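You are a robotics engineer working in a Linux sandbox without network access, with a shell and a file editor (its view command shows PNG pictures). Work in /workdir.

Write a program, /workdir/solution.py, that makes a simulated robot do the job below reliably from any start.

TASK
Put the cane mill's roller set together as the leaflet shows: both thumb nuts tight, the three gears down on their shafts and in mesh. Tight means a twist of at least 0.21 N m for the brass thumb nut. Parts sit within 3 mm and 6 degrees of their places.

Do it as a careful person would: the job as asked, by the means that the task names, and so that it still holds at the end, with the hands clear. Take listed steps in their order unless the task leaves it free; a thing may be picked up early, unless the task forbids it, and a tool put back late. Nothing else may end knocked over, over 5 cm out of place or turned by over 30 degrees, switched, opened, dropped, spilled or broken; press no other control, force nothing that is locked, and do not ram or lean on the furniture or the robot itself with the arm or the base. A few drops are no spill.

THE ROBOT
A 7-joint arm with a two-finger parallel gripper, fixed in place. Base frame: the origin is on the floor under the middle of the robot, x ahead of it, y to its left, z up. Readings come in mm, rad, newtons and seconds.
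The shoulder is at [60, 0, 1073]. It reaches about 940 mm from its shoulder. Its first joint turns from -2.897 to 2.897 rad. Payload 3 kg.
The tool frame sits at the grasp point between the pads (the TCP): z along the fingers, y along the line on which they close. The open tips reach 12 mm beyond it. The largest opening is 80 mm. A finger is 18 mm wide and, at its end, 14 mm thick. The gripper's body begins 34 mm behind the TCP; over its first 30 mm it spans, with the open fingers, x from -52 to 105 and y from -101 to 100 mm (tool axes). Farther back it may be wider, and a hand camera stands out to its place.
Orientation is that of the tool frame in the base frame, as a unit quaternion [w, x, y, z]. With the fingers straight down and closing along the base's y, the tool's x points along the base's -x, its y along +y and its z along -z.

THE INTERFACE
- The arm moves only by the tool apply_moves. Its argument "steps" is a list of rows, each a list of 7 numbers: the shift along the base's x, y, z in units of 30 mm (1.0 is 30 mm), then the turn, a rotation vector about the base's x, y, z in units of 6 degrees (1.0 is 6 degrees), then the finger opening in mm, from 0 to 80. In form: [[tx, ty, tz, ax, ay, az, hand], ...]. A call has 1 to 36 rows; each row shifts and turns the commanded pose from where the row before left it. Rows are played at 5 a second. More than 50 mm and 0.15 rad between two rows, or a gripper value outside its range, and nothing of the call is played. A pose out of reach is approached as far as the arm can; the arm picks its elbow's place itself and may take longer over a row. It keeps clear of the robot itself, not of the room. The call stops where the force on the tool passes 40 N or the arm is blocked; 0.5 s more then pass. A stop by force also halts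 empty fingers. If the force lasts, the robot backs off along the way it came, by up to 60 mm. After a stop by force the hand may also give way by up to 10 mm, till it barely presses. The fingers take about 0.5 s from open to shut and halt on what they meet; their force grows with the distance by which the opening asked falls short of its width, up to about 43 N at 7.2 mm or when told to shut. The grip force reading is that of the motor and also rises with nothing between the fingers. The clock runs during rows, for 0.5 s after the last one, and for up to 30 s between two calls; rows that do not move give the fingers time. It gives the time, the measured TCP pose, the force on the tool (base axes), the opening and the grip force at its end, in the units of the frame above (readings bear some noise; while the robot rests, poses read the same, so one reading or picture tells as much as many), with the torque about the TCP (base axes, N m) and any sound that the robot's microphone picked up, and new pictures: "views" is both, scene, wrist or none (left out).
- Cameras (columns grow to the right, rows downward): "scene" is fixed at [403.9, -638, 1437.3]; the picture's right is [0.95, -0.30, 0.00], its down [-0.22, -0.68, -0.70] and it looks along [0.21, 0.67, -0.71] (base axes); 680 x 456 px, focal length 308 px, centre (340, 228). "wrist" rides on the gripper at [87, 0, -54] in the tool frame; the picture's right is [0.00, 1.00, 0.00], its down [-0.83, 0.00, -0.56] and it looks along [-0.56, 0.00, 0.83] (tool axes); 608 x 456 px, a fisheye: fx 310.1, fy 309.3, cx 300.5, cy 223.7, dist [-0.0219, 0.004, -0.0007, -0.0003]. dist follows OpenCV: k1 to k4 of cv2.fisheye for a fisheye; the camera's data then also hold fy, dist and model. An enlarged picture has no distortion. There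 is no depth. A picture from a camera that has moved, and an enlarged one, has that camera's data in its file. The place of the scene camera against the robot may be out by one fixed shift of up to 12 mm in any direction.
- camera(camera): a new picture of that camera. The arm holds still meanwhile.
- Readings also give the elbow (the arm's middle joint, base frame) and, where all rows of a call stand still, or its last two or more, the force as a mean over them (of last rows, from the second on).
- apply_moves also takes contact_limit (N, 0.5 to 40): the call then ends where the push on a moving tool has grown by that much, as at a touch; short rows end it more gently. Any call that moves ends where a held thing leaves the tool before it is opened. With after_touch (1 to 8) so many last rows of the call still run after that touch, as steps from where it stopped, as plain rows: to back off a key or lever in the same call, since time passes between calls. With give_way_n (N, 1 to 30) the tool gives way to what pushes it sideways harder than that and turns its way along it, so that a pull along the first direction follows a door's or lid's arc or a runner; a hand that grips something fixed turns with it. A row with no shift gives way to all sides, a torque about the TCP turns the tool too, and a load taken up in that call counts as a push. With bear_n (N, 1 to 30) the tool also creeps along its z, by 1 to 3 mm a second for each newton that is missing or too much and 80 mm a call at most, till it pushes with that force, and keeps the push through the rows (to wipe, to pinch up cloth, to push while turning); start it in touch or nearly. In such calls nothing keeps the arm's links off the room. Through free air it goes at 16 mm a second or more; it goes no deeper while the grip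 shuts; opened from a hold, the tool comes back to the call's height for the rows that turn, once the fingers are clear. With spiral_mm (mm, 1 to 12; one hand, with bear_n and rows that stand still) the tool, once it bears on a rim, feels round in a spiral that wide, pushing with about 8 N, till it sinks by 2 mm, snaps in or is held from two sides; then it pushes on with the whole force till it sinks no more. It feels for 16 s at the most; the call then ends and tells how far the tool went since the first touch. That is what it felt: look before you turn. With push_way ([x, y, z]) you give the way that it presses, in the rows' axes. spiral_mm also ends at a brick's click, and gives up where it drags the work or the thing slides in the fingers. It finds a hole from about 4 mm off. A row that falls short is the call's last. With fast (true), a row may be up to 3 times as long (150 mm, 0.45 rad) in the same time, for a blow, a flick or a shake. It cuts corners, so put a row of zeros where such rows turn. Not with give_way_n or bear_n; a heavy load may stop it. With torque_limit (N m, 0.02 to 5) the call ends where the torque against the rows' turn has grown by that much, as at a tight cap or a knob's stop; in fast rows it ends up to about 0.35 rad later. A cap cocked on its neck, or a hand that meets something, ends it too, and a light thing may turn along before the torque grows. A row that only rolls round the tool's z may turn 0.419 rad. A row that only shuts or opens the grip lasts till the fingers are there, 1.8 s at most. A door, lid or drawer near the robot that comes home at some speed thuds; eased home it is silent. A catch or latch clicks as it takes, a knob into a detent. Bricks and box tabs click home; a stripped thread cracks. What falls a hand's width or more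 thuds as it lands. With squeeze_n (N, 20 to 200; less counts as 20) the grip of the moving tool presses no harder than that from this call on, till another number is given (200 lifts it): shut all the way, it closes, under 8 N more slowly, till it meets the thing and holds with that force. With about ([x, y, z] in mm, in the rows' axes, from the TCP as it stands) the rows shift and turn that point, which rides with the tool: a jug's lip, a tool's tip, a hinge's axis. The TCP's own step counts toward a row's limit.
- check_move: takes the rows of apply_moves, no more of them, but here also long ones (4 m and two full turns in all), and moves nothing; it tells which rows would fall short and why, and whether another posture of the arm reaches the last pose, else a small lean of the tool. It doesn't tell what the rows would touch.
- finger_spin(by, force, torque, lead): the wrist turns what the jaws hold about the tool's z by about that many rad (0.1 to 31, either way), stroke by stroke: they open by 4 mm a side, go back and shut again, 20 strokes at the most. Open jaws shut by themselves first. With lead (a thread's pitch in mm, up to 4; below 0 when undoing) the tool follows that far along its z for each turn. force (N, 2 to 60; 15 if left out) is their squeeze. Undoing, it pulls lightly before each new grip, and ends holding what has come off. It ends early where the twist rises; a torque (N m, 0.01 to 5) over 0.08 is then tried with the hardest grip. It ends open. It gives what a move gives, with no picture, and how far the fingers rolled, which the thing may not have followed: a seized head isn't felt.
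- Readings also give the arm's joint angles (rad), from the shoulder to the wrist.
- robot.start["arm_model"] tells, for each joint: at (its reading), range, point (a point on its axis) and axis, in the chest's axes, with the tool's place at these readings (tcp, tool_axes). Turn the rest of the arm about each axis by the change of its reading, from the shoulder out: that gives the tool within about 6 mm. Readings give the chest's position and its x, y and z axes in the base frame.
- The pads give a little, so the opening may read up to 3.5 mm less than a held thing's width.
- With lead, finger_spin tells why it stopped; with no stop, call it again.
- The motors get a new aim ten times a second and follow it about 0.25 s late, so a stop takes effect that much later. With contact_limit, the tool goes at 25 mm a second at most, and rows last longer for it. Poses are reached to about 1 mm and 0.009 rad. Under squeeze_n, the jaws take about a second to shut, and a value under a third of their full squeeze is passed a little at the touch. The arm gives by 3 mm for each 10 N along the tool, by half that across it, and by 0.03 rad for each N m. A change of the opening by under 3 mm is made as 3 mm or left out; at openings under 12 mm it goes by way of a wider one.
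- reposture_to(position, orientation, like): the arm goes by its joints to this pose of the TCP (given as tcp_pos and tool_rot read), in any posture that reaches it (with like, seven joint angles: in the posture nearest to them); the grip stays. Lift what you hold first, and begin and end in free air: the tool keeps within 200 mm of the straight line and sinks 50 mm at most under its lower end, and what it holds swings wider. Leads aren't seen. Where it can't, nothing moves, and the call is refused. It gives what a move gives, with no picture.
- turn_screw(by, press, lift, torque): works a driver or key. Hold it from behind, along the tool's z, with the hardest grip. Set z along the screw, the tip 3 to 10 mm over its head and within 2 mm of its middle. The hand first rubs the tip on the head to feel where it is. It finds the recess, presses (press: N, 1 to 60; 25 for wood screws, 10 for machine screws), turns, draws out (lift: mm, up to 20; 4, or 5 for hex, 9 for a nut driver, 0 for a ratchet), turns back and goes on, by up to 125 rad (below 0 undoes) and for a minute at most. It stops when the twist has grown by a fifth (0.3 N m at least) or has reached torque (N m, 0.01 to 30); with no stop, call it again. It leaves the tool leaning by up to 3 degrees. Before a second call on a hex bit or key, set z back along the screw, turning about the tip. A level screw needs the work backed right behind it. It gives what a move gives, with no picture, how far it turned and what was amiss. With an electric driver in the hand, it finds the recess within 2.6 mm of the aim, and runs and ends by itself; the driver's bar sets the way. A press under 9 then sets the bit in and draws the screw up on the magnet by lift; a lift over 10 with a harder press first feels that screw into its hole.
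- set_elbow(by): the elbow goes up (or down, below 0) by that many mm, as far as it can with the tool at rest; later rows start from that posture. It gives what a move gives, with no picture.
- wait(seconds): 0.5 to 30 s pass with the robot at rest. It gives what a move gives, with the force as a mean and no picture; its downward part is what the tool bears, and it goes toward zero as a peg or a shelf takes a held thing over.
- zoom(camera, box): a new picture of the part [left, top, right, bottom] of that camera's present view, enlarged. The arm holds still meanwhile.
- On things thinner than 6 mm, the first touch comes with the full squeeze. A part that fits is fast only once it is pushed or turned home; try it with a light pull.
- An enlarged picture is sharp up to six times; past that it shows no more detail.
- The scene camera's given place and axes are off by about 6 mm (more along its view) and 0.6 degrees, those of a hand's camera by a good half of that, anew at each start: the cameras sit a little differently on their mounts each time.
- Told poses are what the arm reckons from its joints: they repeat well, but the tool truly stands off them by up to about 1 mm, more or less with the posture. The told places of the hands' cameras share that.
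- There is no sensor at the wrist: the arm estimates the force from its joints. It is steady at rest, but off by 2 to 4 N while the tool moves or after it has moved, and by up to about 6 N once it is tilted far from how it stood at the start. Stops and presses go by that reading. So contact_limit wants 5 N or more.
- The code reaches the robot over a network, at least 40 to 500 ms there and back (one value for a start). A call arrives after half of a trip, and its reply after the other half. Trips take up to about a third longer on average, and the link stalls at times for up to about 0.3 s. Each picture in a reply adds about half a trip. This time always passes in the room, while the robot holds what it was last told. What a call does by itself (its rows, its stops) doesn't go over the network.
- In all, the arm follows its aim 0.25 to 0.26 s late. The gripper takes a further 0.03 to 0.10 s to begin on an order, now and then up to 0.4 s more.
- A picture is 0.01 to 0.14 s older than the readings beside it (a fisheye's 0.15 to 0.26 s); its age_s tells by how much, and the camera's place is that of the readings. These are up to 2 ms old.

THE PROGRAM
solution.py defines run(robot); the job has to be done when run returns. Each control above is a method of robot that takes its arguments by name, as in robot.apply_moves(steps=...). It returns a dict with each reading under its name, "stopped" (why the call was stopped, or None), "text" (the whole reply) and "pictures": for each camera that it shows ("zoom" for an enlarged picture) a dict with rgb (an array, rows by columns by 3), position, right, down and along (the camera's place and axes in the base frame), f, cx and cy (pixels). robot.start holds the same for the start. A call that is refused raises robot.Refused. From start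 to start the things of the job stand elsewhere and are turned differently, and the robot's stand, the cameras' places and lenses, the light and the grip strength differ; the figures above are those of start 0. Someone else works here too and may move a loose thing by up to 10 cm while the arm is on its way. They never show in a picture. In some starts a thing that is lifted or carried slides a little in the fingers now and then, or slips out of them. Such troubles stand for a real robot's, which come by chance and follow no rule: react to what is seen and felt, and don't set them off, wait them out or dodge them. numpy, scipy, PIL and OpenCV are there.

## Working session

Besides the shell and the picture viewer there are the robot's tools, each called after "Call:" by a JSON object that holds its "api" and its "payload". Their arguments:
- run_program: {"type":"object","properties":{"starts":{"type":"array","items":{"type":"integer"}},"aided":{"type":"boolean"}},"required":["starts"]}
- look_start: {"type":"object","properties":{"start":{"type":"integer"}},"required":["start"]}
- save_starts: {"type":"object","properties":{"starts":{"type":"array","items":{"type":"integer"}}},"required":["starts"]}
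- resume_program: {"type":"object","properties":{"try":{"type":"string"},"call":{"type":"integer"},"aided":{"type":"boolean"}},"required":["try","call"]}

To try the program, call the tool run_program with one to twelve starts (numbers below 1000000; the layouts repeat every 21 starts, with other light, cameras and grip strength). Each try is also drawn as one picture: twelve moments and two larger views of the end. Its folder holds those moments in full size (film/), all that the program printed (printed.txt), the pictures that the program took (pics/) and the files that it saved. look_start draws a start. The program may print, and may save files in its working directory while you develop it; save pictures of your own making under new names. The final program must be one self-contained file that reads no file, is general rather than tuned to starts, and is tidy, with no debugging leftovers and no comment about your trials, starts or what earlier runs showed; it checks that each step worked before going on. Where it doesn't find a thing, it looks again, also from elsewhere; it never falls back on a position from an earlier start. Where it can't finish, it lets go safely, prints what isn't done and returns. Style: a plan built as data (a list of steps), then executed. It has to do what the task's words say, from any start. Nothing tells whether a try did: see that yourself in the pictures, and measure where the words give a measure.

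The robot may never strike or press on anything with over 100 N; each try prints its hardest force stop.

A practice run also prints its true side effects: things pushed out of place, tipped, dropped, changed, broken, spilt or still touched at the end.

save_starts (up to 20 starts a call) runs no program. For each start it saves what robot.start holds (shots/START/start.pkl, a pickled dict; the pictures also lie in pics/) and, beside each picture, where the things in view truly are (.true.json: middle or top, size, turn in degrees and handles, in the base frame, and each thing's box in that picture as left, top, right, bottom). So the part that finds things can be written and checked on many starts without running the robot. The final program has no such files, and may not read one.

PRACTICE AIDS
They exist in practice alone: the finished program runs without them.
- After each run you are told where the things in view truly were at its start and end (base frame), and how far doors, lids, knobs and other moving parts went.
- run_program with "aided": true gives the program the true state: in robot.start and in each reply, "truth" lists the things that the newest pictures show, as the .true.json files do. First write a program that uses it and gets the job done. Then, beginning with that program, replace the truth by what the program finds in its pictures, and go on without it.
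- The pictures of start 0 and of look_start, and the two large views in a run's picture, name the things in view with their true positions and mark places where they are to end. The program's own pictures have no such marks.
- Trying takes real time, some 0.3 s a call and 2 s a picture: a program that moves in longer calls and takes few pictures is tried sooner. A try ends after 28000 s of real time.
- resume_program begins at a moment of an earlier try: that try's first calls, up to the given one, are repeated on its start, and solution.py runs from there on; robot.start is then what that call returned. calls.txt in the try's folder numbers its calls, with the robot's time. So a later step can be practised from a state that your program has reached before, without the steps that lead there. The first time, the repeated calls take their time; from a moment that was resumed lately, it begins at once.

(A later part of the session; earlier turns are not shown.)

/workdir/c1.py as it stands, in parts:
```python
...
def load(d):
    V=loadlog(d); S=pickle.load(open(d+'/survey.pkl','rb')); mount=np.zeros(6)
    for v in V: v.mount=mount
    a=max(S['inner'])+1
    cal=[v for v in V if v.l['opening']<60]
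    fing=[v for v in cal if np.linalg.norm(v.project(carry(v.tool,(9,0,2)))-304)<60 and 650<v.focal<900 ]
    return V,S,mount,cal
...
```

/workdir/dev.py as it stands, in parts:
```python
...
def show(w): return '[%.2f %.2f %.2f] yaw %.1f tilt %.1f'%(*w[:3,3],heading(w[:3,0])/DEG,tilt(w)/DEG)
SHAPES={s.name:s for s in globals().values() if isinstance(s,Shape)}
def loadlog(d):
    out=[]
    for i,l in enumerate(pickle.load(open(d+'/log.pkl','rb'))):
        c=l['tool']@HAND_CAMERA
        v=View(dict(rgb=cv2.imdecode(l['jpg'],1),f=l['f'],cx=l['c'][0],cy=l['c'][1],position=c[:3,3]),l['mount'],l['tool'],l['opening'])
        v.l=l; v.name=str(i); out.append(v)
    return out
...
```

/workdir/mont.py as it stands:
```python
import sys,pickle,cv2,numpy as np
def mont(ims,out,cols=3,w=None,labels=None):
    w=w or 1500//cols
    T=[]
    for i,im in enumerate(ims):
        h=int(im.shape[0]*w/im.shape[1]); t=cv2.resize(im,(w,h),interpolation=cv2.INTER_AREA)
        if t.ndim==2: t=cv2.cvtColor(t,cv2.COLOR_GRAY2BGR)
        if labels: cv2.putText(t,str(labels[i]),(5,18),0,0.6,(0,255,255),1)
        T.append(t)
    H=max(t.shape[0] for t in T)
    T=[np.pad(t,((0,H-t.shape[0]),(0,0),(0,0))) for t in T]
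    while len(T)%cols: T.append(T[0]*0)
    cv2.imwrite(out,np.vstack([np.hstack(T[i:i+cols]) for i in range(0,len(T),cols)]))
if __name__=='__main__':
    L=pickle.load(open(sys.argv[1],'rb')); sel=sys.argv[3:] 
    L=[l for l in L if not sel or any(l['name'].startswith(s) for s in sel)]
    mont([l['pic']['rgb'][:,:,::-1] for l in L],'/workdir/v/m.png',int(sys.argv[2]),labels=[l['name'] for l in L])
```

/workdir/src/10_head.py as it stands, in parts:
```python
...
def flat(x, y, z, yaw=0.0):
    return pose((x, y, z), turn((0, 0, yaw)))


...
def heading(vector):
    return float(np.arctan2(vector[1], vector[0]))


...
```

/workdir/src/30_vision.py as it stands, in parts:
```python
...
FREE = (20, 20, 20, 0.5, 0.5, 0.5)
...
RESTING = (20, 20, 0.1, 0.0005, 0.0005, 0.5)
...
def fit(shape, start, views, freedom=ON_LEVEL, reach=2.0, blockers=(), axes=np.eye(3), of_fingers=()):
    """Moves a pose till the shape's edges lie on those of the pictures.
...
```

```bash
cd /workdir && grep -rhi -o ".\{0,60\}sound.\{0,80\}" runs/*/printed.txt | sort | uniq -c | sort -rn | head -5; grep -rh -i -o ".\{0,60\}\(thud\|click\|crack\|heard\).\{0,80\}" runs/*/printed.txt runs/*/log.txt | head; echo; cat x6.py | head -60; tail -40 runs/022_start12/printed.txt | cut -c1-200
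```

```text
def go(robot):
    import time
    arm=Arm(robot); b=arm.bearing(arm.tool[:3,3]); print(time.strftime('%H:%M:%S'))
    arm.reach(upright_tool(arm.tool[:3,3]+60*UP,b+180*DEG)); arm.aim=arm.tool
    for lim in (.1,.15,.2,.25):
        out=[]
        for k in range(2):
            t0=arm.reply['clock']
            try: s=arm.play([arm.aim@spun(j*.39) for j in range(1,13)],torque_limit=lim)
            except robot.Refused as e: s='REF '+str(e)[:200]
            out.append(((s or '')[:22],round(arm.attitude(arm.tool)[2]/DEG),round(arm.reply['clock']-t0,1)))
            n=int(np.ceil((180*DEG-arm.attitude(arm.aim)[2])/.39)); a=(180*DEG-arm.attitude(arm.aim)[2])/n
            try: arm.play([shifted(arm.aim@spun(-j*a),-.08*j*UP) for j in range(1,n+1)])
            except robot.Refused as e: out.append('REF '+str(e)[:200]); arm.play([arm.aim@spun(-j*a) for j in range(1,n+1)])
        print(lim,out)
    print(time.strftime('%H:%M:%S'))
03:58:35
0.1 [('stopped in row 5: the ', 115, 1.8), ('stopped in row 11: the', -15, 4.2)]
0.15 [('', -89, 3.3), ('stopped in row 3: the ', 156, 1.5)]
0.2 [('', -89, 4.3), ('stopped in row 6: the ', 58, 2.9)]
0.25 [('stopped in row 8: the ', 31, 3.2), ('', -89, 3.3)]
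03:59:07
```

```bash
cd /workdir && tail -n +151 runs/023_start22/log.txt | grep -v "play {'squeeze\|play {'contact_limit': 10" | cut -c1-170 | head -120; cat runs/023_start24/log.txt | cut -c1-200 | head -20
```

```text
t685 v77 carry_out ===== second thumb nut done; call 330 cpu 115
t691 v78 sight bush [639.87 -351.83 743.42] yaw 0.1 tilt 0.0 m0.92
t694 v79 sight bush [639.93 -351.74 743.43] yaw -0.2 tilt 0.0 m0.92
t694 v79 approach lean0 tw21 d599 lasting True op46
t701 v80 measure [ 0.04 -0.23 19.72] slant 0.1 moved 0.28 m0.85,0.87
t708 v81 follow_frame [664.28 -57.38 739.42] yaw -27.2 tilt 0.0 sh0.89
t708 v82 remeasure [0.15 19.61 22.19] yaw 50.8 tilt 0.0 sh0.96
t708 v83 measure [ 0.05 -0.15 20.21] slant 0.1 moved 0.50 m0.80,0.86
t713 v84 measure [ 0.05 -0.11 20.26] slant 0.1 moved 0.06 m0.81,0.83
t717 v84 play {'contact_limit': 6.5} [673.7 -39.6 885.9] F[-0.7 -0.2  1.5] op30.4 g40  
t717 v84 lower to 18.5: [ 0.44  0.43 18.02]
t719 v84 play {'contact_limit': 6.5} [673.6 -40.2 873.9] F[-0.5 -0.2  0.9] op30.4 g40  
t719 v84 lower to 6.5: [ 0.34 -0.17  6.02]
t721 v84 play {'contact_limit': 6.5} [673.6 -39.8 872.6] F[-0.6  0.3  0.9] op30.4 g40  TOUCH
t721 v84 lower to -2.5: [ 0.29 -0.19  4.72]
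t722 v84 play {'contact_limit': 6.5} [674.5 -40.2 874.6] F[-2.1  0.6  0.8] op30.4 g40  
t722 v84 lower to 6.7: [-0.02 -0.55  6.72]
t723 v85 measure [ 0.04 -0.2  19.12] slant 0.1 moved 1.14 m0.64,0.67
t727 v85 play {'contact_limit': 6.5} [674.1 -40.1 873.4] F[-1.7  1.4  0.8] op30.4 g39  TOUCH
t727 v85 lower to -2.5: [-0.42 -0.7   6.66]
t728 v85 play {'contact_limit': 6.5} [672.8 -39.4 875.3] F[-0.5  0.8 -1.4] op30.4 g40  
t728 v85 lower to 8.7: [ 0.68 -0.    8.56]
t730 v85 play {'contact_limit': 7.5} [673.  -39.3 872.9] F[-1.1 -0.4 -0.8] op30.4 g40  TOUCH
t730 v85 lower to -2.5: [0.91 0.15 6.16]
t731 v85 play {'contact_limit': 6.5} [672.4 -38.2 874.7] F[-0.2 -1.  -0.6] op30.4 g40  
t731 v85 lower to 8.2: [-0.92 -0.    7.96]
t733 v85 play {'contact_limit': 8.5} [672.9 -38.5 873.1] F[-0.8 -0.2  1.3] op30.4 g40  TOUCH
t733 v85 lower to -2.5: [-0.42 -0.3   6.36]
t734 v85 play {'contact_limit': 6.5} [673.2 -39.7 875.2] F[-1.4  2.   0.4] op30.4 g39  
t734 v85 lower to 8.4: [-0.13  0.93  8.46]
t736 v86 measure [ 0.04 -0.21 18.89] slant 0.1 moved 0.23 m0.62,0.68
t739 v86 play {'contact_limit': 9.5} [673.4 -39.5 872.4] F[-1.7  0.   1.3] op30.4 g40  TOUCH
t739 v86 lower to -2.5: [0.09 1.09 5.89]
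t740 v86 play {'contact_limit': 6.5} [673.7 -38.8 874.3] F[-1.  -0.7 -0.4] op30.4 g40  
t740 v86 lower to 7.9: [-0.46 -0.26  7.79]
t742 v86 lower to -2.5: [-0.47 -0.72  5.49]
t743 v86 play {'contact_limit': 6.5} [673.5 -39.8 874.3] F[-0.4  1.9 -0.3] op30.4 g40  
t743 v86 lower to 7.5: [1.04 0.44 7.79]
t745 v86 play {'contact_limit': 11.5} [673.1 -39.8 872.1] F[-1.3  0.5  2.4] op30.4 g40  TOUCH
t745 v86 lower to -2.5: [0.64 0.44 5.59]
t746 v86 play {'contact_limit': 6.5} [673.1 -39.8 872.6] F[-1.2  0.   0.3] op30.4 g40  
t746 v86 lower to 6.6: [-0.21 -0.41  6.09]
t752 v86 play {'bear_n': 20, 'spiral_mm': 2.5, 'push_way': [0, 0, -1]} [673.3 -38.9 866.7] F[0. 0. 1.] op30.4 g40  stopped in row 2: it sank and bears again, or is held f
t753 v86 play {'contact_limit': 6.5} [673.8 -39.4 866.6] F[-1.8 -0.4  1.1] op30.4 g40  TOUCH
t753 v86 lower to -2.5: [0.51 0.04 0.09]
t755 v86 play {'contact_limit': 27} [674.  -39.3 866.5] F[-5.1 -1.9 20.2] op30.4 g40  
t755 v86 lower to -9.0: [ 0.8   0.13 -0.01]
t760 v87 seen_on_seat [ 0.06 -0.09 -0.43] tilt 0.0 m0.85
t760 v87 carry_out ===== bush of the large roller done; call 378 cpu 117
t766 v88 sight bush [642.48 -436.71 743.42] yaw 0.1 tilt 0.0 m0.91
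t770 v89 sight bush [642.50 -436.78 743.42] yaw -0.3 tilt 0.0 m0.91
t770 v89 approach lean0 tw17 d648 lasting True op46
t776 v90 measure [ 0.14 -0.23 18.91] slant 0.1 moved 0.61 m0.84,0.86
t782 v91 follow_frame [664.23 -57.51 739.42] yaw -27.3 tilt 0.0 sh0.79
t782 v92 remeasure [36.69 -16.20 22.28] yaw -29.1 tilt 0.0 sh0.98
t782 v93 measure [ 0.15 -0.31 18.89] slant 0.1 moved 0.09 m0.81,0.87
t788 v94 measure [ 0.15 -0.32 19.03] slant 0.1 moved 0.13 m0.83,0.83
t792 v94 play {'contact_limit': 6.5} [689.9 -88.3 885.1] F[-1.6 -0.9  0.2] op30.8 g40  
t792 v94 lower to 18.5: [ 0.22  0.21 18.46]
t793 v94 play {'contact_limit': 6.5} [689.9 -88.3 882.6] F[-3.4 -0.4  2.5] op30.8 g40  TOUCH
t793 v94 lower to 6.5: [ 0.22  0.21 15.96]
t795 v94 play {'contact_limit': 6.5} [690.8 -88.9 884.8] F[-3.2  0.3 -0.3] op30.8 g40  
t795 v94 lower to 18.0: [-0.08 -0.39 18.16]
t796 v95 measure [ 0.15 -0.31 19.07] slant 0.1 moved 0.04 m0.86,0.87
t799 v95 play {'contact_limit': 6.5} [690.7 -88.8 882.6] F[-2.   0.2  2.7] op30.8 g40  TOUCH
t799 v95 lower to 6.5: [-0.18 -0.29 15.91]
t800 v95 play {'contact_limit': 6.5} [689.1 -88.1 884.5] F[0.5 0.  0.3] op30.6 g40  
t800 v95 lower to 17.9: [ 0.66  0.41 17.81]
t802 v95 play {'contact_limit': 7.5} [689.1 -88.2 882. ] F[-0.8 -0.2  0.8] op30.6 g40  TOUCH
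t802 v95 lower to 6.5: [ 0.62  0.31 15.31]
t803 v95 play {'contact_limit': 6.5} [689.1 -88.1 884.5] F[-0.3  0.   0.5] op30.6 g40  
t803 v95 lower to 17.3: [-0.58 -0.79 17.81]
t805 v95 play {'contact_limit': 8.5} [689.3 -88.1 882.3] F[-1.  -0.2  1.3] op30.6 g40  TOUCH
t805 v95 lower to 6.5: [-0.38 -0.79 15.61]
t806 v95 play {'contact_limit': 6.5} [689.8 -89.2 884. ] F[-1.1  0.5 -0.3] op30.6 g40  
t806 v95 lower to 17.6: [ 0.12  0.51 17.31]
t808 v96 measure [ 0.46 -0.21 18.48] slant -1.4 moved 0.67 m0.79,0.87
t811 v96 play {'contact_limit': 9.5} [689.4 -88.8 872.9] F[-1.9 -0.2  1. ] op30.6 g40  
t811 v96 lower to 6.5: [-0.51  1.14  6.8 ]
t813 v96 play {'contact_limit': 6.5} [689.4 -88.2 866.8] F[-1.   0.   2.6] op30.4 g40  TOUCH
t813 v96 lower to -2.5: [0.02 0.05 0.7 ]
t815 v96 play {'contact_limit': 27} [689.9 -88.2 866.6] F[-4.1 -0.7 20.4] op30.4 g40  
t815 v96 lower to -9.0: [ 0.65 -0.02  0.5 ]
t820 v97 seen_on_seat [0.09 0.09 0.89] tilt 0.0 m0.85
t820 v97 carry_out ===== bush of the first small roller done; call 417 cpu 119
t825 v98 sight bush [637.24 -266.64 743.43] yaw -0.1 tilt 0.0 m0.88
t828 v99 sight bush [637.27 -266.56 743.44] yaw -0.3 tilt 0.0 m0.86
t828 v99 approach lean0 tw25 d557 lasting True op46
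t836 v100 measure [-0.17 -0.22 20.19] slant -0.0 moved 0.52 m0.84,0.85
t842 v101 follow_frame [664.42 -57.74 739.42] yaw -27.3 tilt 0.0 sh0.84
t842 v102 remeasure [-35.79 -17.54 22.20] yaw 7.8 tilt 0.0 sh0.98
t842 v103 measure [-0.17 -0.34 20.03] slant -0.0 moved 0.20 m0.84,0.87
t847 v104 measure [-0.17 -0.41 19.95] slant -0.0 moved 0.10 m0.79,0.85
t851 v104 play {'contact_limit': 6.5} [624.4 -57.4 886. ] F[-2.3  0.8  1. ] op31.0 g40  
t851 v104 lower to 18.5: [-0.22 -1.   18.43]
t853 v104 play {'contact_limit': 6.5} [624.5 -57.3 883.4] F[-2.   0.9  0.6] op31.0 g40  TOUCH
t853 v104 lower to 6.5: [-0.12 -0.9  15.83]
t854 v104 play {'contact_limit': 6.5} [625.9 -56.8 885.5] F[-1.6  1.3  0.5] op31.0 g40  
t854 v104 lower to 17.8: [ 0.08 -0.4  17.93]
t856 v105 measure [-0.17 -0.3  20.1 ] slant -0.0 moved 0.18 m0.85,0.87
t858 v105 play {'contact_limit': 6.5} [625.9 -56.4 883.6] F[-1.9  0.9  2.5] op31.0 g40  TOUCH
t858 v105 lower to 6.5: [ 0.13  0.09 15.88]
t860 v105 play {'contact_limit': 6.5} [624.  -56.6 886.2] F[-0.4  0.8 -0.1] op31.0 g40  
t860 v105 lower to 17.9: [ 0.67 -0.12 18.48]
t861 v105 play {'contact_limit': 7.5} [623.5 -56.3 883.3] F[-0.9 -0.1  0.2] op31.0 g40  TOUCH
t861 v105 lower to 6.5: [ 0.13  0.19 15.58]
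t863 v105 play {'contact_limit': 6.5} [624.5 -54.9 885.3] F[-1.6  0.  -0.6] op31.0 g40  
t863 v105 lower to 17.6: [-0.03  0.38 17.58]
t865 v105 play {'contact_limit': 8.5} [624.6 -55.5 883.6] F[-1.6 -0.3 -0.4] op31.0 g40  TOUCH
t865 v105 lower to 6.5: [ 0.1  -0.26 15.89]
t866 v105 play {'contact_limit': 6.5} [623.9 -57.  885.3] F[-0.4  0.3 -0.4] op31.0 g40  
t866 v105 lower to 17.9: [-0.6   0.64 17.59]
t868 v106 measure [-0.17 -0.3  20.07] slant -0.0 moved 0.03 m0.86,0.88
t871 v106 play {'contact_limit': 9.5} [624.  -56.8 873.9] F[-1.  -0.3  0.3] op31.0 g40  
t871 v106 lower to 6.5: [-0.5   0.84  6.21]
t872 v106 play {'contact_limit': 6.5} [624.5 -56.6 873.6] F[-0.3  0.3  3.1] op31.0 g40  TOUCH
t872 v106 lower to -2.5: [-0.52 -1.62  5.91]
t874 v106 play {'contact_limit': 6.5} [626.  -54.8 875.4] F[-2.1  0.4  0.4] op31.0 g40  
t874 v106 lower to 7.9: [-0.22  0.18  7.71]
t875 v107 measure [-0.17 -0.26 20.12] slant -0.0 moved 0.06 m0.71,0.73
t63 v9 play {'contact_limit': 20} [-138.4  369.8 1158.3] F[-0.5 -0.2  1.2] op80.0 g0  
t63 v9 recover 
t183 v19 play {'contact_limit': 20} [ 445.5  482.  1029. ] F[ 0.   0.1 -0.1] op39.9 g0  
t183 v19 recover 
t235 v27 play {'contact_limit': 20} [ 445.1  480.9 1031.5] F[-0.8  0.   0.1] op39.9 g0  
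t235 v27 recover 
t290 v35 play {'contact_limit': 20} [ 445.3  480.5 1032.4] F[-0.2 -1.5 -0.3] op39.9 g0  
t290 v35 recover 
t338 v43 play {'contact_limit': 20} [ 444.8  481.  1031.9] F[-0.6 -1.3 -0.2] op39.9 g0  
t338 v43 recover 
t392 v51 play {'contact_limit': 20} [ 444.9  480.5 1031.7] F[-0.1 -2.5 -0.4] op39.9 g0  
t392 v51 recover 
t441 v59 play {'contact_limit': 20} [ 444.9  480.  1032.2] F[-1.1 -0.7  0.3] op39.9 g0  
t441 v59 recover 
t441 v60 carry_out TROUBLE find the frame and the parts did not work out
```

```bash
cd /workdir && cat dev.py | head -80; cat vw.py; cat c13.py; cat runs/023_start24/calls.txt | head -70 | tr '\n' ';'
```

```text
"dev helpers: load the library, draw overlays"
import glob,pickle,sys,os
src=''.join(open(f).read() for f in sorted(glob.glob('/workdir/src/[1-8]*.py')))
exec(compile(src,'lib','exec'))
from mont import mont
np.set_printoptions(precision=2,suppress=True,linewidth=170)
def oldview(l,mount):
    p=l['pic']; A=np.array([p['right'],p['down'],p['along']]).T; R=turn(turn_of(A@HAND_CAMERA[:3,:3].T))
    t=pose((np.array(p['position'])-R@HAND_CAMERA[:3,3]+l['p'])/2,R)
    v=View(p,np.zeros(6) if mount is None else mount,t,l.get('opening',80)); v.name=l['name']; return v
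def overlay(v,items,gain=True):
    im=(np.sqrt(v.rgb[:,:,::-1]/255.)*255).astype(np.uint8).copy()
    for k,(s,w) in enumerate(items):
        P,T=s.edges(w,v.eye); P=P[v.shows(P)]
        for u in v.project(P): cv2.circle(im,(int(u[0]*8),int(u[1]*8)),11,[(0,0,255),(255,0,0),(0,255,255),(255,0,255)][k%4],-1,cv2.LINE_AA,3)
    return im
def show(w): return '[%.2f %.2f %.2f] yaw %.1f tilt %.1f'%(*w[:3,3],heading(w[:3,0])/DEG,tilt(w)/DEG)
SHAPES={s.name:s for s in globals().values() if isinstance(s,Shape)}
def loadlog(d):
    out=[]
    for i,l in enumerate(pickle.load(open(d+'/log.pkl','rb'))):
        c=l['tool']@HAND_CAMERA
        v=View(dict(rgb=cv2.imdecode(l['jpg'],1),f=l['f'],cx=l['c'][0],cy=l['c'][1],position=c[:3,3]),l['mount'],l['tool'],l['opening'])
        v.l=l; v.name=str(i); out.append(v)
    return out
def oldsurvey(s):
    L=pickle.load(open('/workdir/runs/%s_start%d/log.pkl'%('008' if s<10 else '009',s),'rb'))
    T={}
    for l in L:
        for t in l['truth'] or []: T[(t['name'],tuple(np.round(np.array(t['centre'])/8)))]=t
    return [oldview(l,None) for l in L if l['name'][0]=='z'],list(T.values())
ALL=[s for s in range(20) if s!=12]
def survey(s):
    d='/workdir/runs/%s_start%d'%('019' if s in (1,8) or s>=10 else '018',s)
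    V=loadlog(d); S=pickle.load(open(d+'/survey.pkl','rb')); mount=S['mount'].copy()
    for v in V: v.mount=mount
    if '018' in d:
        c='/workdir/runs/018_start%d/recal.pkl'%s
        if not os.path.exists(c):
            cal=[v for v in V if v.l['opening']<60]; fing=cal[1:8:2][:4]; near=[v for v in cal if v not in fing]
            for v in fing: v.hand=[]
            mount[:]=0; m=fit_mount(S['frame'],near,fing); print(s,show(m.pose),m.share); pickle.dump((mount,levelled(m.pose)),open(c,'wb'))
        mount[:],S['frame']=pickle.load(open(c,'rb'))
    T={}
    for t in S['truth']:
        if not any(n==t['name'] and np.linalg.norm(np.subtract(t['centre'],x['centre']))<8 for (n,_),x in T.items()): T[(t['name'],len(T))]=t
    S['truth']=list(T.values()); S['inner']=[V[i] for i in S['inner']]; S['outer']=[V[i] for i in S['outer']]; S['all']=V; S['mount']=mount
    return S
def fake_scene(S):
    arm=Arm.__new__(Arm); arm.shoulder=S['shoulder']; arm.mount=S['mount']; sc=Scene(arm); sc.frame=S['frame']; sc.level=sc.frame[2,3]; sc.corner=S['corner']; sc.wall=S['wall']; return sc
def stored_scene(s):
    D=pickle.load(open('/workdir/sc/%d.pkl'%s,'rb')); sc=fake_scene(dict(D,mount=np.zeros(6))); sc.leaflet=D['leaflet']
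    sc.loose=[Part(SHAPES[n],w) for n,w in D['loose']]; sc.trays=[([t for t in TRAYS if t.name==n][0],w) for n,w in D['trays']]; return sc
"vw.py rundir cols idx... : logged views with their last fits"
from dev import *
V=loadlog(sys.argv[1]); idx=[]
for a in sys.argv[3:]:
    idx+=list(range(int(a.split(':')[0]),int(a.split(':')[1] or len(V)))) if ':' in a else [int(a)]
ims=[];lab=[]
for i in idx:
    v=V[i]; F={}
    for n,w,s,_ in v.l['fits']:
        if n in SHAPES: F[(n,tuple((w[:2,3]/25).round()))]=(SHAPES[n],w,s)
    ims.append(overlay(v,[f[:2] for f in F.values()][-6:])); lab.append('%d t%d '%(i,v.l['clock'])+' '.join('%.2f'%f[2] for f in list(F.values())[-6:]))
c=int(sys.argv[2]); mont(ims,'/workdir/v/m.png',c,min(608,1400//c),lab)
from c7 import *
for s in map(int,sys.argv[1:]):
    S=survey(s); views=S['inner']+S['outer']; t0=time.time(); sc=fake_scene(S); sc.find_corner(S['inner']); sc.find_leaflet(views); sc.take_stock(views,sc.frame[:3,3],680); t1=time.time(); sc.find_trays(views)
    lt=[t for t in S['truth'] if t['name']=='leaflet']
    tr=[(sh.name[:4],round(min(np.linalg.norm(w[:2,3]-t['centre'][:2]) for t in S['truth'] if t['name']==sh.name))) for sh,w in sc.trays]
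    print(s,'missing',{k.name:sc.missing(k) for k in STOCK if sc.missing(k)},'bad',[(p.shape.name,round(err(S,p.shape,p.pose)),p.middle.round()) for p in sc.loose if err(S,p.shape,p.pose)>3.5],tr,'leaf',[round(np.linalg.norm(carry(sc.leaflet,(0,97,0))[:2]-t['centre'][:2])) for t in lt[:1]],'%.0f+%.0f'%(t1-t0,time.time()-t1),flush=True)
    pickle.dump(dict(loose=[(p.shape.name,p.pose) for p in sc.loose],trays=[(a.name,b) for a,b in sc.trays],leaflet=sc.leaflet,corner=sc.corner,wall=sc.wall,frame=sc.frame,shoulder=S['shoulder']),open('sc/%d.pkl'%s,'wb'))
1 1.1 s apply_moves;2 2.7 s apply_moves;3 3.8 s wait;4 3.8 s zoom;5 5.3 s apply_moves;6 6.3 s wait;7 6.4 s zoom;8 7.9 s apply_moves;9 8.9 s wait;10 9.0 s zoom;11 16.9 s apply_moves;12 17.9 s wait;13 18.0 s zoom;14 19.4 s apply_moves;15 20.5 s wait;16 20.6 s zoom;17 26.3 s apply_moves;18 27.4 s wait;19 27.5 s zoom;20 28.9 s apply_moves;21 30.0 s wait;22 30.1 s zoom;23 39.3 s apply_moves;24 40.4 s wait;25 40.4 s zoom;26 42.6 s apply_moves;27 43.7 s wait;28 43.8 s zoom;29 54.6 s apply_moves;30 55.7 s wait;31 55.8 s zoom;32 58.4 s apply_moves;33 59.2 s apply_moves;34 60.0 s apply_moves;35 61.5 s wait;36 63.9 s apply_moves;37 64.7 s apply_moves;38 66.8 s apply_moves;39 67.6 s apply_moves;40 68.7 s wait;41 68.8 s zoom;42 71.3 s apply_moves;43 72.4 s wait;44 72.5 s zoom;45 75.5 s apply_moves;46 76.3 s apply_moves;47 77.4 s wait;48 77.5 s zoom;49 78.9 s apply_moves;50 79.7 s apply_moves;51 80.5 s apply_moves;52 81.6 s wait;53 81.7 s zoom;54 87.2 s apply_moves;55 90.4 s wait;56 93.3 s zoom;57 94.7 s apply_moves;58 95.8 s apply_moves;59 96.8 s apply_moves;60 98.2 s wait;61 98.6 s zoom;62 131.3 s apply_moves;63 132.7 s wait;64 133.1 s zoom;65 135.7 s apply_moves;66 137.0 s wait;67 137.4 s zoom;68 170.6 s apply_moves;69 172.3 s apply_moves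;70 173.6 s wait;
```

```bash
cd /workdir && grep -v "play {'squeeze\|play {'contact_limit': 10\|roll z" runs/023_start29/log.txt | cut -c1-190 | tail -n +52 | head -60
```

```text
t312 v45 lower to -3.5: [0.72 0.4  1.11]
t317 v46 seen_on_seat [0.02 0.02 0.22] tilt 0.8 m0.73
t317 v46 carry_out ===== second small roller done; call 150 cpu 89
t324 v47 sight bearing plate [635.53 354.40 756.01] yaw 103.6 tilt 0.1 m0.79
t328 v48 sight bearing plate [635.43 354.39 756.08] yaw 103.6 tilt 0.1 m0.79
t328 v48 approach lean0 tw73 d641 lasting True op24
t336 v49 measure [ 0.19 48.92 19.71] slant -0.0 moved 0.09 m0.75,0.79
t343 v50 follow_frame [393.58 476.72 740.09] yaw -158.6 tilt 0.0 sh0.87
t343 v51 measure [ 0.2  48.94 19.75] slant -0.0 moved 0.05 m0.77,0.79
t350 v52 measure [ 0.2  48.96 19.75] slant -0.0 moved 0.02 m0.77,0.80
t356 v52 play {'contact_limit': 6.5} [376.3 521.3 867.6] F[-0.1  0.4 -2.3] op9.8 g37  TOUCH
t356 v52 lower to -3.5: [ 0.67 -1.06 -0.24]
t362 v53 seen_on_seat [0.06 0.   0.41] tilt 1.0 m0.62
t362 v53 carry_out ===== bearing plate done; call 173 cpu 91
t387 v57 search thumb nut missing 0 ['[55.61 738.23 743.89] yaw -0.0 tilt 0.0', '[101.20 676.92 744.30] yaw -0.0 tilt 0.0']
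t387 v58 sight TROUBLE the thumb nut was not where it had been
t387 v58 approach TROUBLE the thumb nut was not where it had been
t394 v57 play {'contact_limit': 20} [ 147.4  746.4 1023.2] F[-0.5 -0.4 -1.4] op79.8 g0  
t394 v57 recover 
t398 v58 sight thumb nut [101.20 676.81 744.09] yaw -0.3 tilt 0.0 m0.77
t402 v59 sight thumb nut [101.14 676.75 744.07] yaw -0.8 tilt 0.0 m0.79
t402 v59 approach lean0 tw23 d599 lasting True op44
t411 v60 measure [-0.07 -0.1  16.2 ] slant 0.1 moved 0.29 m0.75,0.80
t419 v61 follow_frame [395.21 476.39 740.09] yaw -159.6 tilt 0.0 sh0.89
t419 v62 measure [-0.07 -0.13 16.22] slant 0.1 moved 0.04 m0.78,0.79
t425 v63 measure [-0.07 -0.13 16.22] slant 0.1 moved 0.01 m0.75,0.79
t428 v63 play {'contact_limit': 6.5} [310.7 445.2 878.3] F[-1.3  0.4  0.4] op28.6 g37  TOUCH
t428 v63 lower to -2.0: [-0.39  0.15  7.78]
FREE TEST
t441 v63 play {'torque_limit': 0.25} [308.3 444.6 877.2] F[-8.4 -3.3  3.1] op28.6 g36  M[ 0.06 -0.11  0.31] 
t443 v63 resists False
t535 v64 follow_frame [394.09 476.37 740.09] yaw -159.9 tilt 0.0 sh0.88
t535 v65 seen_on_seat [-0.1  -0.03 -4.73] tilt 0.0 m0.52
t550 v65 play {'torque_limit': 0.25} [308.2 444.7 870.6] F[-0.8  0.2 -0.5] op29.0 g36  M[ 0.12 -0.39  0.07] stopped in row 2: the torque grew by the amount asked; the commanded pose is now t
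t551 v65 resists True
t562 v66 follow_frame [394.10 476.14 740.09] yaw -159.9 tilt 0.0 sh0.88
t562 v67 seen_on_seat [-0.12 -0.03 -4.69] tilt 0.0 m0.53
t562 v67 carry_out ===== first thumb nut done; call 262 cpu 95
t569 v68 sight thumb nut [55.43 737.81 744.09] yaw -0.0 tilt 0.0 m0.79
t573 v69 sight thumb nut [55.41 737.76 744.07] yaw -0.4 tilt 0.0 m0.80
t573 v69 approach lean0 tw40 d658 lasting True op44
t582 v70 measure [-0.22 -0.04 15.66] slant 0.2 moved 0.05 m0.81,0.82
t589 v71 follow_frame [393.77 476.16 740.09] yaw -159.8 tilt 0.0 sh0.88
t589 v72 measure [-0.22 -0.05 15.65] slant 0.2 moved 0.02 m0.81,0.81
t594 v73 measure [-0.22 -0.06 15.65] slant 0.2 moved 0.02 m0.75,0.76
t597 v73 play {'contact_limit': 6.5} [477.5 508.6 876.1] F[-2.2  0.7 -0.6] op28.6 g36  TOUCH
t597 v73 lower to -2.0: [-0.96  1.22  6.16]
FREE TEST
t609 v73 play {'torque_limit': 0.25} [476.5 508.7 875.1] F[-4.  -0.1  1.5] op28.6 g36  M[-0.02 -0.23  0.15] 
t611 v73 resists False
t682 v74 follow_frame [395.54 475.43 740.09] yaw -160.6 tilt 0.0 sh0.84
t866 v113 search thumb nut missing 1 []
t866 v114 seen_on_seat TROUBLE the thumb nut does not show on its seat
t878 v113 play {'contact_limit': 20} [  49.5  770.  1015.5] F[-1.   1.  -0.7] op80.0 g0  
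t878 v113 recover 
t1033 v148 search thumb nut missing 1 []
t1033 v149 approach TROUBLE no thumb nut was found
t1046 v148 play {'contact_limit': 20} [ 788.8  248.2 1015.2] F[ 0.7  0.1 -1.9] op80.0 g0  
t1046 v148 recover 
t1209 v183 search thumb nut missing 1 []
```

```bash
cd /workdir && export OMP_NUM_THREADS=1 OPENBLAS_NUM_THREADS=1; python3 vw.py runs/023_start29 3 64 65 67 74 75 53
```

```text
(no output)
```

View /workdir/v/m.png

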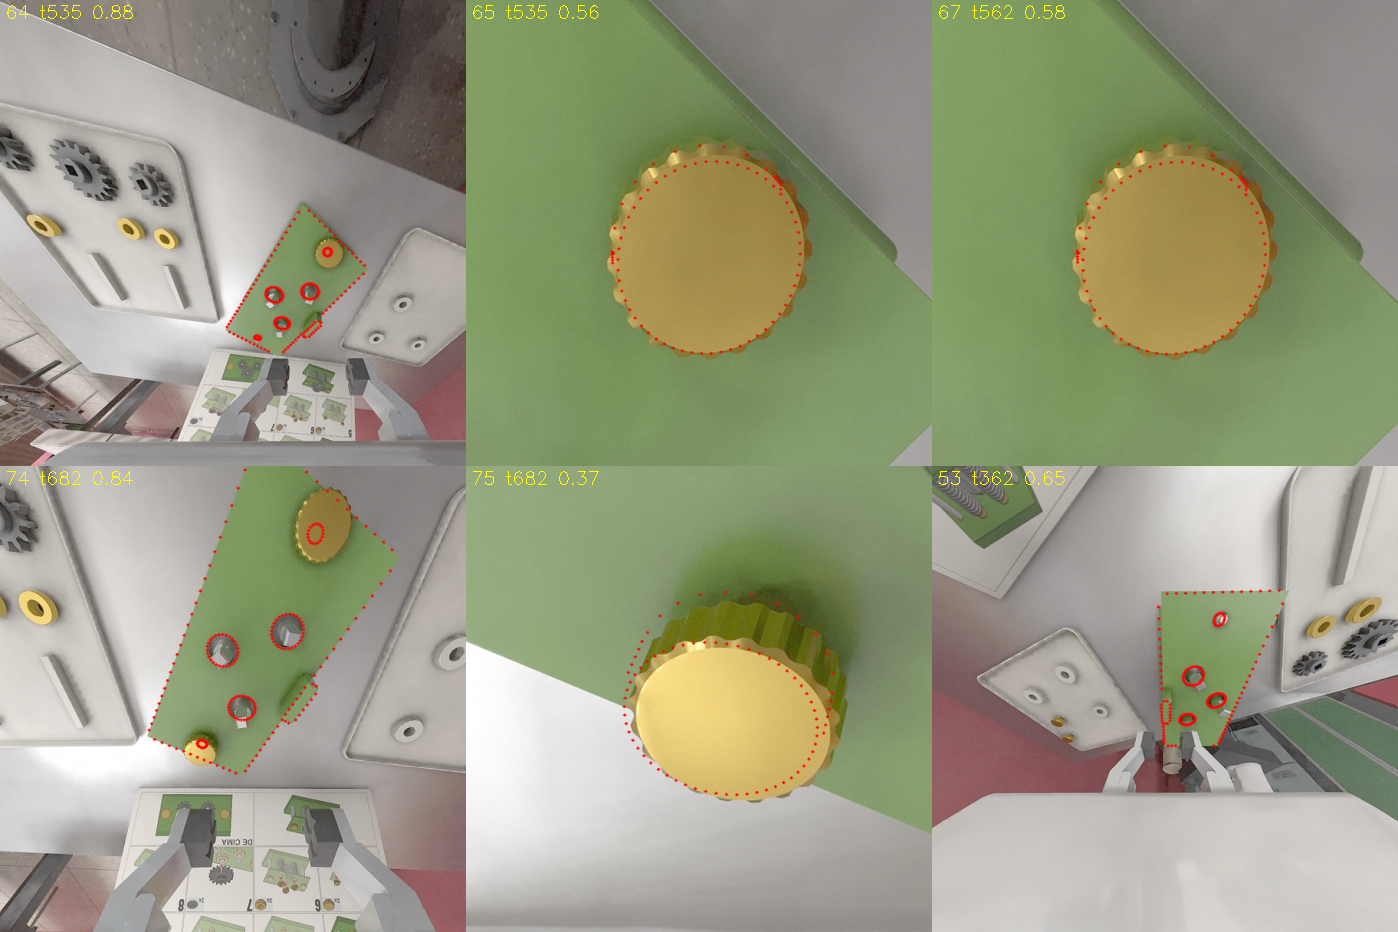

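```bash
cd /workdir && export OMP_NUM_THREADS=1 OPENBLAS_NUM_THREADS=1; cat > d1.py <<'E'
from dev import *
import re
for d in sys.argv[1:]:
    V=loadlog(d); print(d,V[-1].mount*[1,1,1,1000,1000,1000])
    for line in open(d+'/log.txt'):
        m=re.match(r't\d+ v(\d+) follow_frame \[',line)
        if m:
            v=V[int(m[1])]; n,w,s,st=v.l['fits'][-1]; sh=SHAPES[n]
            f=fit(sh,w,[v],FREE,1.0); r=fit(sh,flat(*w[:2,3],st[2,3],heading(w[:3,0])),[v],RESTING,1.0)
            print(m[1],n[:5],show(w),'%.2f'%s,'dz%.1f'%(w[2,3]-st[2,3]),'| free',show(f.pose),'%.2f'%f.share,'| rest',show(r.pose)[:34],'%.2f'%r.share,'eye',(v.eye-w[:3,3]).round())
E
python3 d1.py runs/023_start29 runs/023_start22 | cut -c1-220
```

```text
runs/023_start29 [-2.06  0.48  0.36  2.19 -1.4   4.01]
23 frame [394.09 476.92 740.16] yaw -158.7 tilt 0.0 0.86 dz0.1 | free [394.32 477.00 739.92] yaw -158.7 tilt 0.2 0.87 | rest [394.08 476.93 740.10] yaw -158.7  0.86 eye [-88. -66. 316.]
33 frame [394.14 476.71 740.13] yaw -158.7 tilt 0.0 0.91 dz0.0 | free [394.31 476.69 740.02] yaw -158.7 tilt 0.2 0.60 | rest [394.14 476.72 740.10] yaw -158.7  0.61 eye [-38. -84. 317.]
42 frame [393.89 476.93 739.45] yaw -158.7 tilt 0.1 0.90 dz-0.6 | free [394.00 477.01 739.47] yaw -158.7 tilt 0.1 0.57 | rest [394.23 476.84 740.08] yaw -158.7  0.57 eye [197.  -5. 311.]
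50 frame [393.58 476.72 739.44] yaw -158.6 tilt 0.0 0.87 dz-0.7 | free [393.73 476.94 739.60] yaw -158.6 tilt 0.2 0.44 | rest [393.84 476.58 740.08] yaw -158.7  0.46 eye [167. -26. 274.]
61 beari [395.19 476.36 848.11] yaw -158.8 tilt 0.0 0.89 dz-0.2 | free [395.19 476.39 848.18] yaw -158.8 tilt 0.3 0.77 | rest [395.25 476.37 848.28] yaw -158.8  0.74 eye [ 60.  80. 197.]
64 beari [394.08 476.37 848.21] yaw -159.1 tilt 0.0 0.88 dz-0.1 | free [394.14 476.53 847.88] yaw -159.3 tilt 0.4 0.72 | rest [394.08 476.35 848.29] yaw -159.2  0.69 eye [-89. -72. 193.]
66 beari [394.08 476.14 848.16] yaw -159.1 tilt 0.0 0.88 dz-0.1 | free [394.16 476.32 847.77] yaw -159.3 tilt 0.3 0.70 | rest [394.06 476.12 848.29] yaw -159.1  0.72 eye [-89. -72. 193.]
71 beari [393.77 476.16 847.62] yaw -159.0 tilt 0.0 0.88 dz-0.7 | free [393.63 476.08 847.33] yaw -159.1 tilt 0.2 0.74 | rest [394.18 476.23 848.28] yaw -159.0  0.66 eye [139.  65. 197.]
74 beari [395.54 475.43 848.15] yaw -159.8 tilt 0.0 0.84 dz-0.1 | free [395.56 475.43 848.10] yaw -159.8 tilt 0.1 0.68 | rest [395.52 475.41 848.28] yaw -159.8  0.67 eye [-40. -35. 192.]
runs/023_start22 [-1.2   0.76 -7.76  2.14  3.39  1.67]
29 frame [663.83 -58.54 739.15] yaw -26.8 tilt 0.1 0.98 dz-0.3 | free [663.83 -58.80 738.98] yaw -26.8 tilt 0.3 0.97 | rest [663.71 -58.47 739.41] yaw -26.8 t 0.97 eye [-122.   30.  316.]
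37 frame [663.99 -58.27 738.88] yaw -26.8 tilt 0.0 0.94 dz-0.5 | free [664.10 -58.53 738.58] yaw -26.7 tilt 0.2 0.69 | rest [663.88 -58.09 739.40] yaw -26.8 t 0.69 eye [-99.  87. 322.]
45 frame [663.94 -58.48 739.21] yaw -26.8 tilt 0.1 0.96 dz-0.2 | free [663.51 -58.64 739.41] yaw -26.8 tilt 0.4 0.62 | rest [663.87 -58.38 739.41] yaw -26.8 t 0.65 eye [-129.   49.  320.]
53 frame [663.49 -58.40 738.68] yaw -26.9 tilt 0.0 0.91 dz-0.7 | free [663.62 -58.50 738.74] yaw -26.9 tilt 0.1 0.47 | rest [663.80 -58.32 739.40] yaw -26.9 t 0.46 eye [164.  21. 316.]
60 beari [664.43 -58.30 847.53] yaw -26.6 tilt 0.0 0.90 dz-0.1 | free [663.92 -57.93 846.96] yaw -26.5 tilt 0.4 0.82 | rest [664.24 -58.21 847.62] yaw -26.5 t 0.82 eye [100. -88. 203.]
64 beari [664.70 -58.01 847.15] yaw -27.0 tilt 0.0 0.74 dz-0.5 | free [664.78 -58.07 846.98] yaw -27.0 tilt 0.5 0.62 | rest [664.56 -58.00 847.60] yaw -27.0 t 0.64 eye [-44.   6. 200.]
66 beari [664.61 -57.91 847.27] yaw -27.0 tilt 0.0 0.76 dz-0.3 | free [664.64 -57.92 847.32] yaw -26.9 tilt 0.6 0.65 | rest [664.48 -57.78 847.61] yaw -27.0 t 0.67 eye [-45.   5. 199.]
71 beari [664.16 -58.05 847.37] yaw -26.9 tilt 0.0 0.83 dz-0.2 | free [664.19 -57.95 847.49] yaw -27.0 tilt 0.6 0.70 | rest [664.23 -58.05 847.60] yaw -26.9 t 0.66 eye [ 47.   5. 168.]
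74 beari [663.84 -57.84 847.52] yaw -27.0 tilt 0.0 0.85 dz-0.1 | free [663.73 -57.90 847.65] yaw -26.8 tilt 0.3 0.69 | rest [663.79 -57.84 847.61] yaw -26.9 t 0.66 eye [-135.  -27.  199.]
76 beari [664.00 -57.62 847.60] yaw -27.0 tilt 0.0 0.83 dz-0.0 | free [663.88 -57.67 847.73] yaw -26.7 tilt 0.3 0.66 | rest [663.98 -57.61 847.61] yaw -27.0 t 0.64 eye [-135.  -28.  199.]
81 beari [664.29 -57.36 847.47] yaw -27.0 tilt 0.0 0.89 dz-0.1 | free [664.37 -57.25 847.39] yaw -27.1 tilt 0.2 0.64 | rest [664.33 -57.32 847.61] yaw -27.0 t 0.61 eye [-56. -46. 172.]
91 beari [664.25 -57.52 847.39] yaw -27.0 tilt 0.0 0.79 dz-0.2 | free [664.31 -57.49 847.45] yaw -27.0 tilt 0.1 0.56 | rest [664.23 -57.49 847.61] yaw -27.1 t 0.54 eye [-56.  10. 206.]
101 beari [664.41 -57.74 847.31] yaw -27.0 tilt 0.0 0.84 dz-0.3 | free [664.49 -57.81 847.26] yaw -27.0 tilt 0.5 0.48 | rest [664.33 -57.66 847.61] yaw -27.0 t 0.50 eye [-120.   42.  208.]
113 beari [664.16 -57.42 847.17] yaw -27.0 tilt 0.0 0.86 dz-0.4 | free [664.16 -57.42 847.07] yaw -27.1 tilt 1.5 0.47 | rest [664.17 -57.33 847.61] yaw -27.0 t 0.40 eye [-80.  11. 213.]
121 beari [664.12 -57.40 847.36] yaw -27.0 tilt 0.0 0.86 dz-0.3 | free [663.97 -57.25 847.16] yaw -27.1 tilt 0.2 0.47 | rest [664.00 -57.32 847.60] yaw -27.1 t 0.47 eye [-57.   8. 212.]
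130 beari [664.12 -57.48 847.26] yaw -27.0 tilt 0.0 0.87 dz-0.4 | free [664.22 -57.34 847.09] yaw -27.0 tilt 0.1 0.45 | rest [664.09 -57.51 847.61] yaw -27.0 t 0.44 eye [-107.  -60.  214.]
```

```bash
cd /workdir && export OMP_NUM_THREADS=1 OPENBLAS_NUM_THREADS=1; python3 vw.py runs/023_start24 4 0:8; python3 - <<'E'
import pickle,numpy as np
np.set_printoptions(precision=2,suppress=True,linewidth=170)
L=pickle.load(open('/workdir/runs/023_start24/log.pkl','rb'))
for i,l in enumerate(L[:28]): print(i,round(l['clock']),l['tool'][:3,3],round(np.degrees(np.arctan2(-l['tool'][1,0],-l['tool'][0,0]))),l['tool'][2,2].round(2),[(f[0][:5],f[1][:3,3].round(),round(f[2],2)) for f in l['fits']][:3])
E
```

```text
0 4 [ 475.99   60.28 1113.5 ] 8 -1.0 []
1 6 [ 430.41  198.8  1113.12] 28 -1.0 []
2 9 [ 340.    313.55 1112.96] 48 -1.0 []
3 18 [ 417.29 -221.32 1113.22] -32 -1.0 []
4 20 [ 471.93  -85.66 1112.57] -11 -1.0 []
5 27 [ 217.09  389.87 1113.46] 68 -1.0 []
6 30 [  73.59  419.84 1113.29] 88 -1.0 []
7 40 [ 192.34 -399.2  1112.82] -72 -1.0 []
8 44 [ 319.88 -330.28 1113.11] -52 -1.0 []
9 56 [ -71.06  399.33 1113.4 ] 108 -1.0 []
10 69 [   0.53  416.34 1112.86] 98 -1.0 [('table', array([-163.,  749.,  733.]), np.float64(0.99)), ('leafl', array([598., 655., 733.]), np.float64(0.73))]
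11 72 [-137.34  370.95 1112.96] 118 -1.0 []
12 77 [ 281.64  357.57 1113.23] 58 -1.0 [('frame', array([513., 490., 742.]), np.float64(0.42)), ('frame', array([490., 517., 748.]), np.float64(0.51)), ('frame', array([500., 526., 733.]), np.float64(0.73))]
13 82 [ 145.97  411.02 1112.86] 78 -1.0 [('table', array([-163.,  749.,  733.]), np.float64(0.99)), ('leafl', array([598., 655., 733.]), np.float64(0.73))]
14 90 [ 459.2   130.51 1112.95] 18 -1.0 [('frame', array([497., 526., 735.]), np.float64(0.84)), ('frame', array([516., 527., 751.]), np.float64(0.36)), ('table', array([-163.,  749.,  733.]), np.float64(0.99))]
15 98 [ 390.76  260.11 1113.14] 38 -1.0 [('table', array([-163.,  749.,  733.]), np.float64(0.99)), ('leafl', array([598., 655., 733.]), np.float64(0.73))]
16 133 [ 450.58 -155.6  1112.62] -22 -1.0 []
17 137 [ 480.42  -13.49 1112.44] -2 -1.0 []
18 174 [420.55 431.31 996.95] 50 -0.96 []
19 174 [420.55 431.36 996.95] 50 -0.96 []
20 188 [ 419.35  218.29 1112.91] 31 -1.0 [('frame', array([499., 526., 735.]), np.float64(0.77)), ('frame', array([523., 539., 741.]), np.float64(0.46)), ('frame', array([474., 551., 737.]), np.float64(0.45))]
21 191 [ 322.8   328.3  1112.99] 51 -1.0 [('table', array([-161.,  749.,  735.]), np.float64(0.97)), ('leafl', array([599., 654., 736.]), np.float64(0.65))]
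22 194 [ 194.44  397.72 1113.15] 71 -1.0 [('table', array([-161.,  749.,  735.]), np.float64(0.97)), ('leafl', array([599., 654., 736.]), np.float64(0.65))]
23 206 [ 475.07  -63.66 1112.74] -9 -1.0 []
24 211 [ 471.99   82.34 1112.81] 11 -1.0 [('table', array([-161.,  749.,  735.]), np.float64(0.97)), ('leafl', array([599., 654., 736.]), np.float64(0.65))]
25 220 [  51.36  419.84 1113.3 ] 91 -1.0 [('table', array([-161.,  749.,  735.]), np.float64(0.97)), ('leafl', array([599., 654., 736.]), np.float64(0.65))]
26 226 [419.61 430.74 999.45] 50 -0.97 []
27 226 [419.61 430.74 999.45] 50 -0.97 []
```

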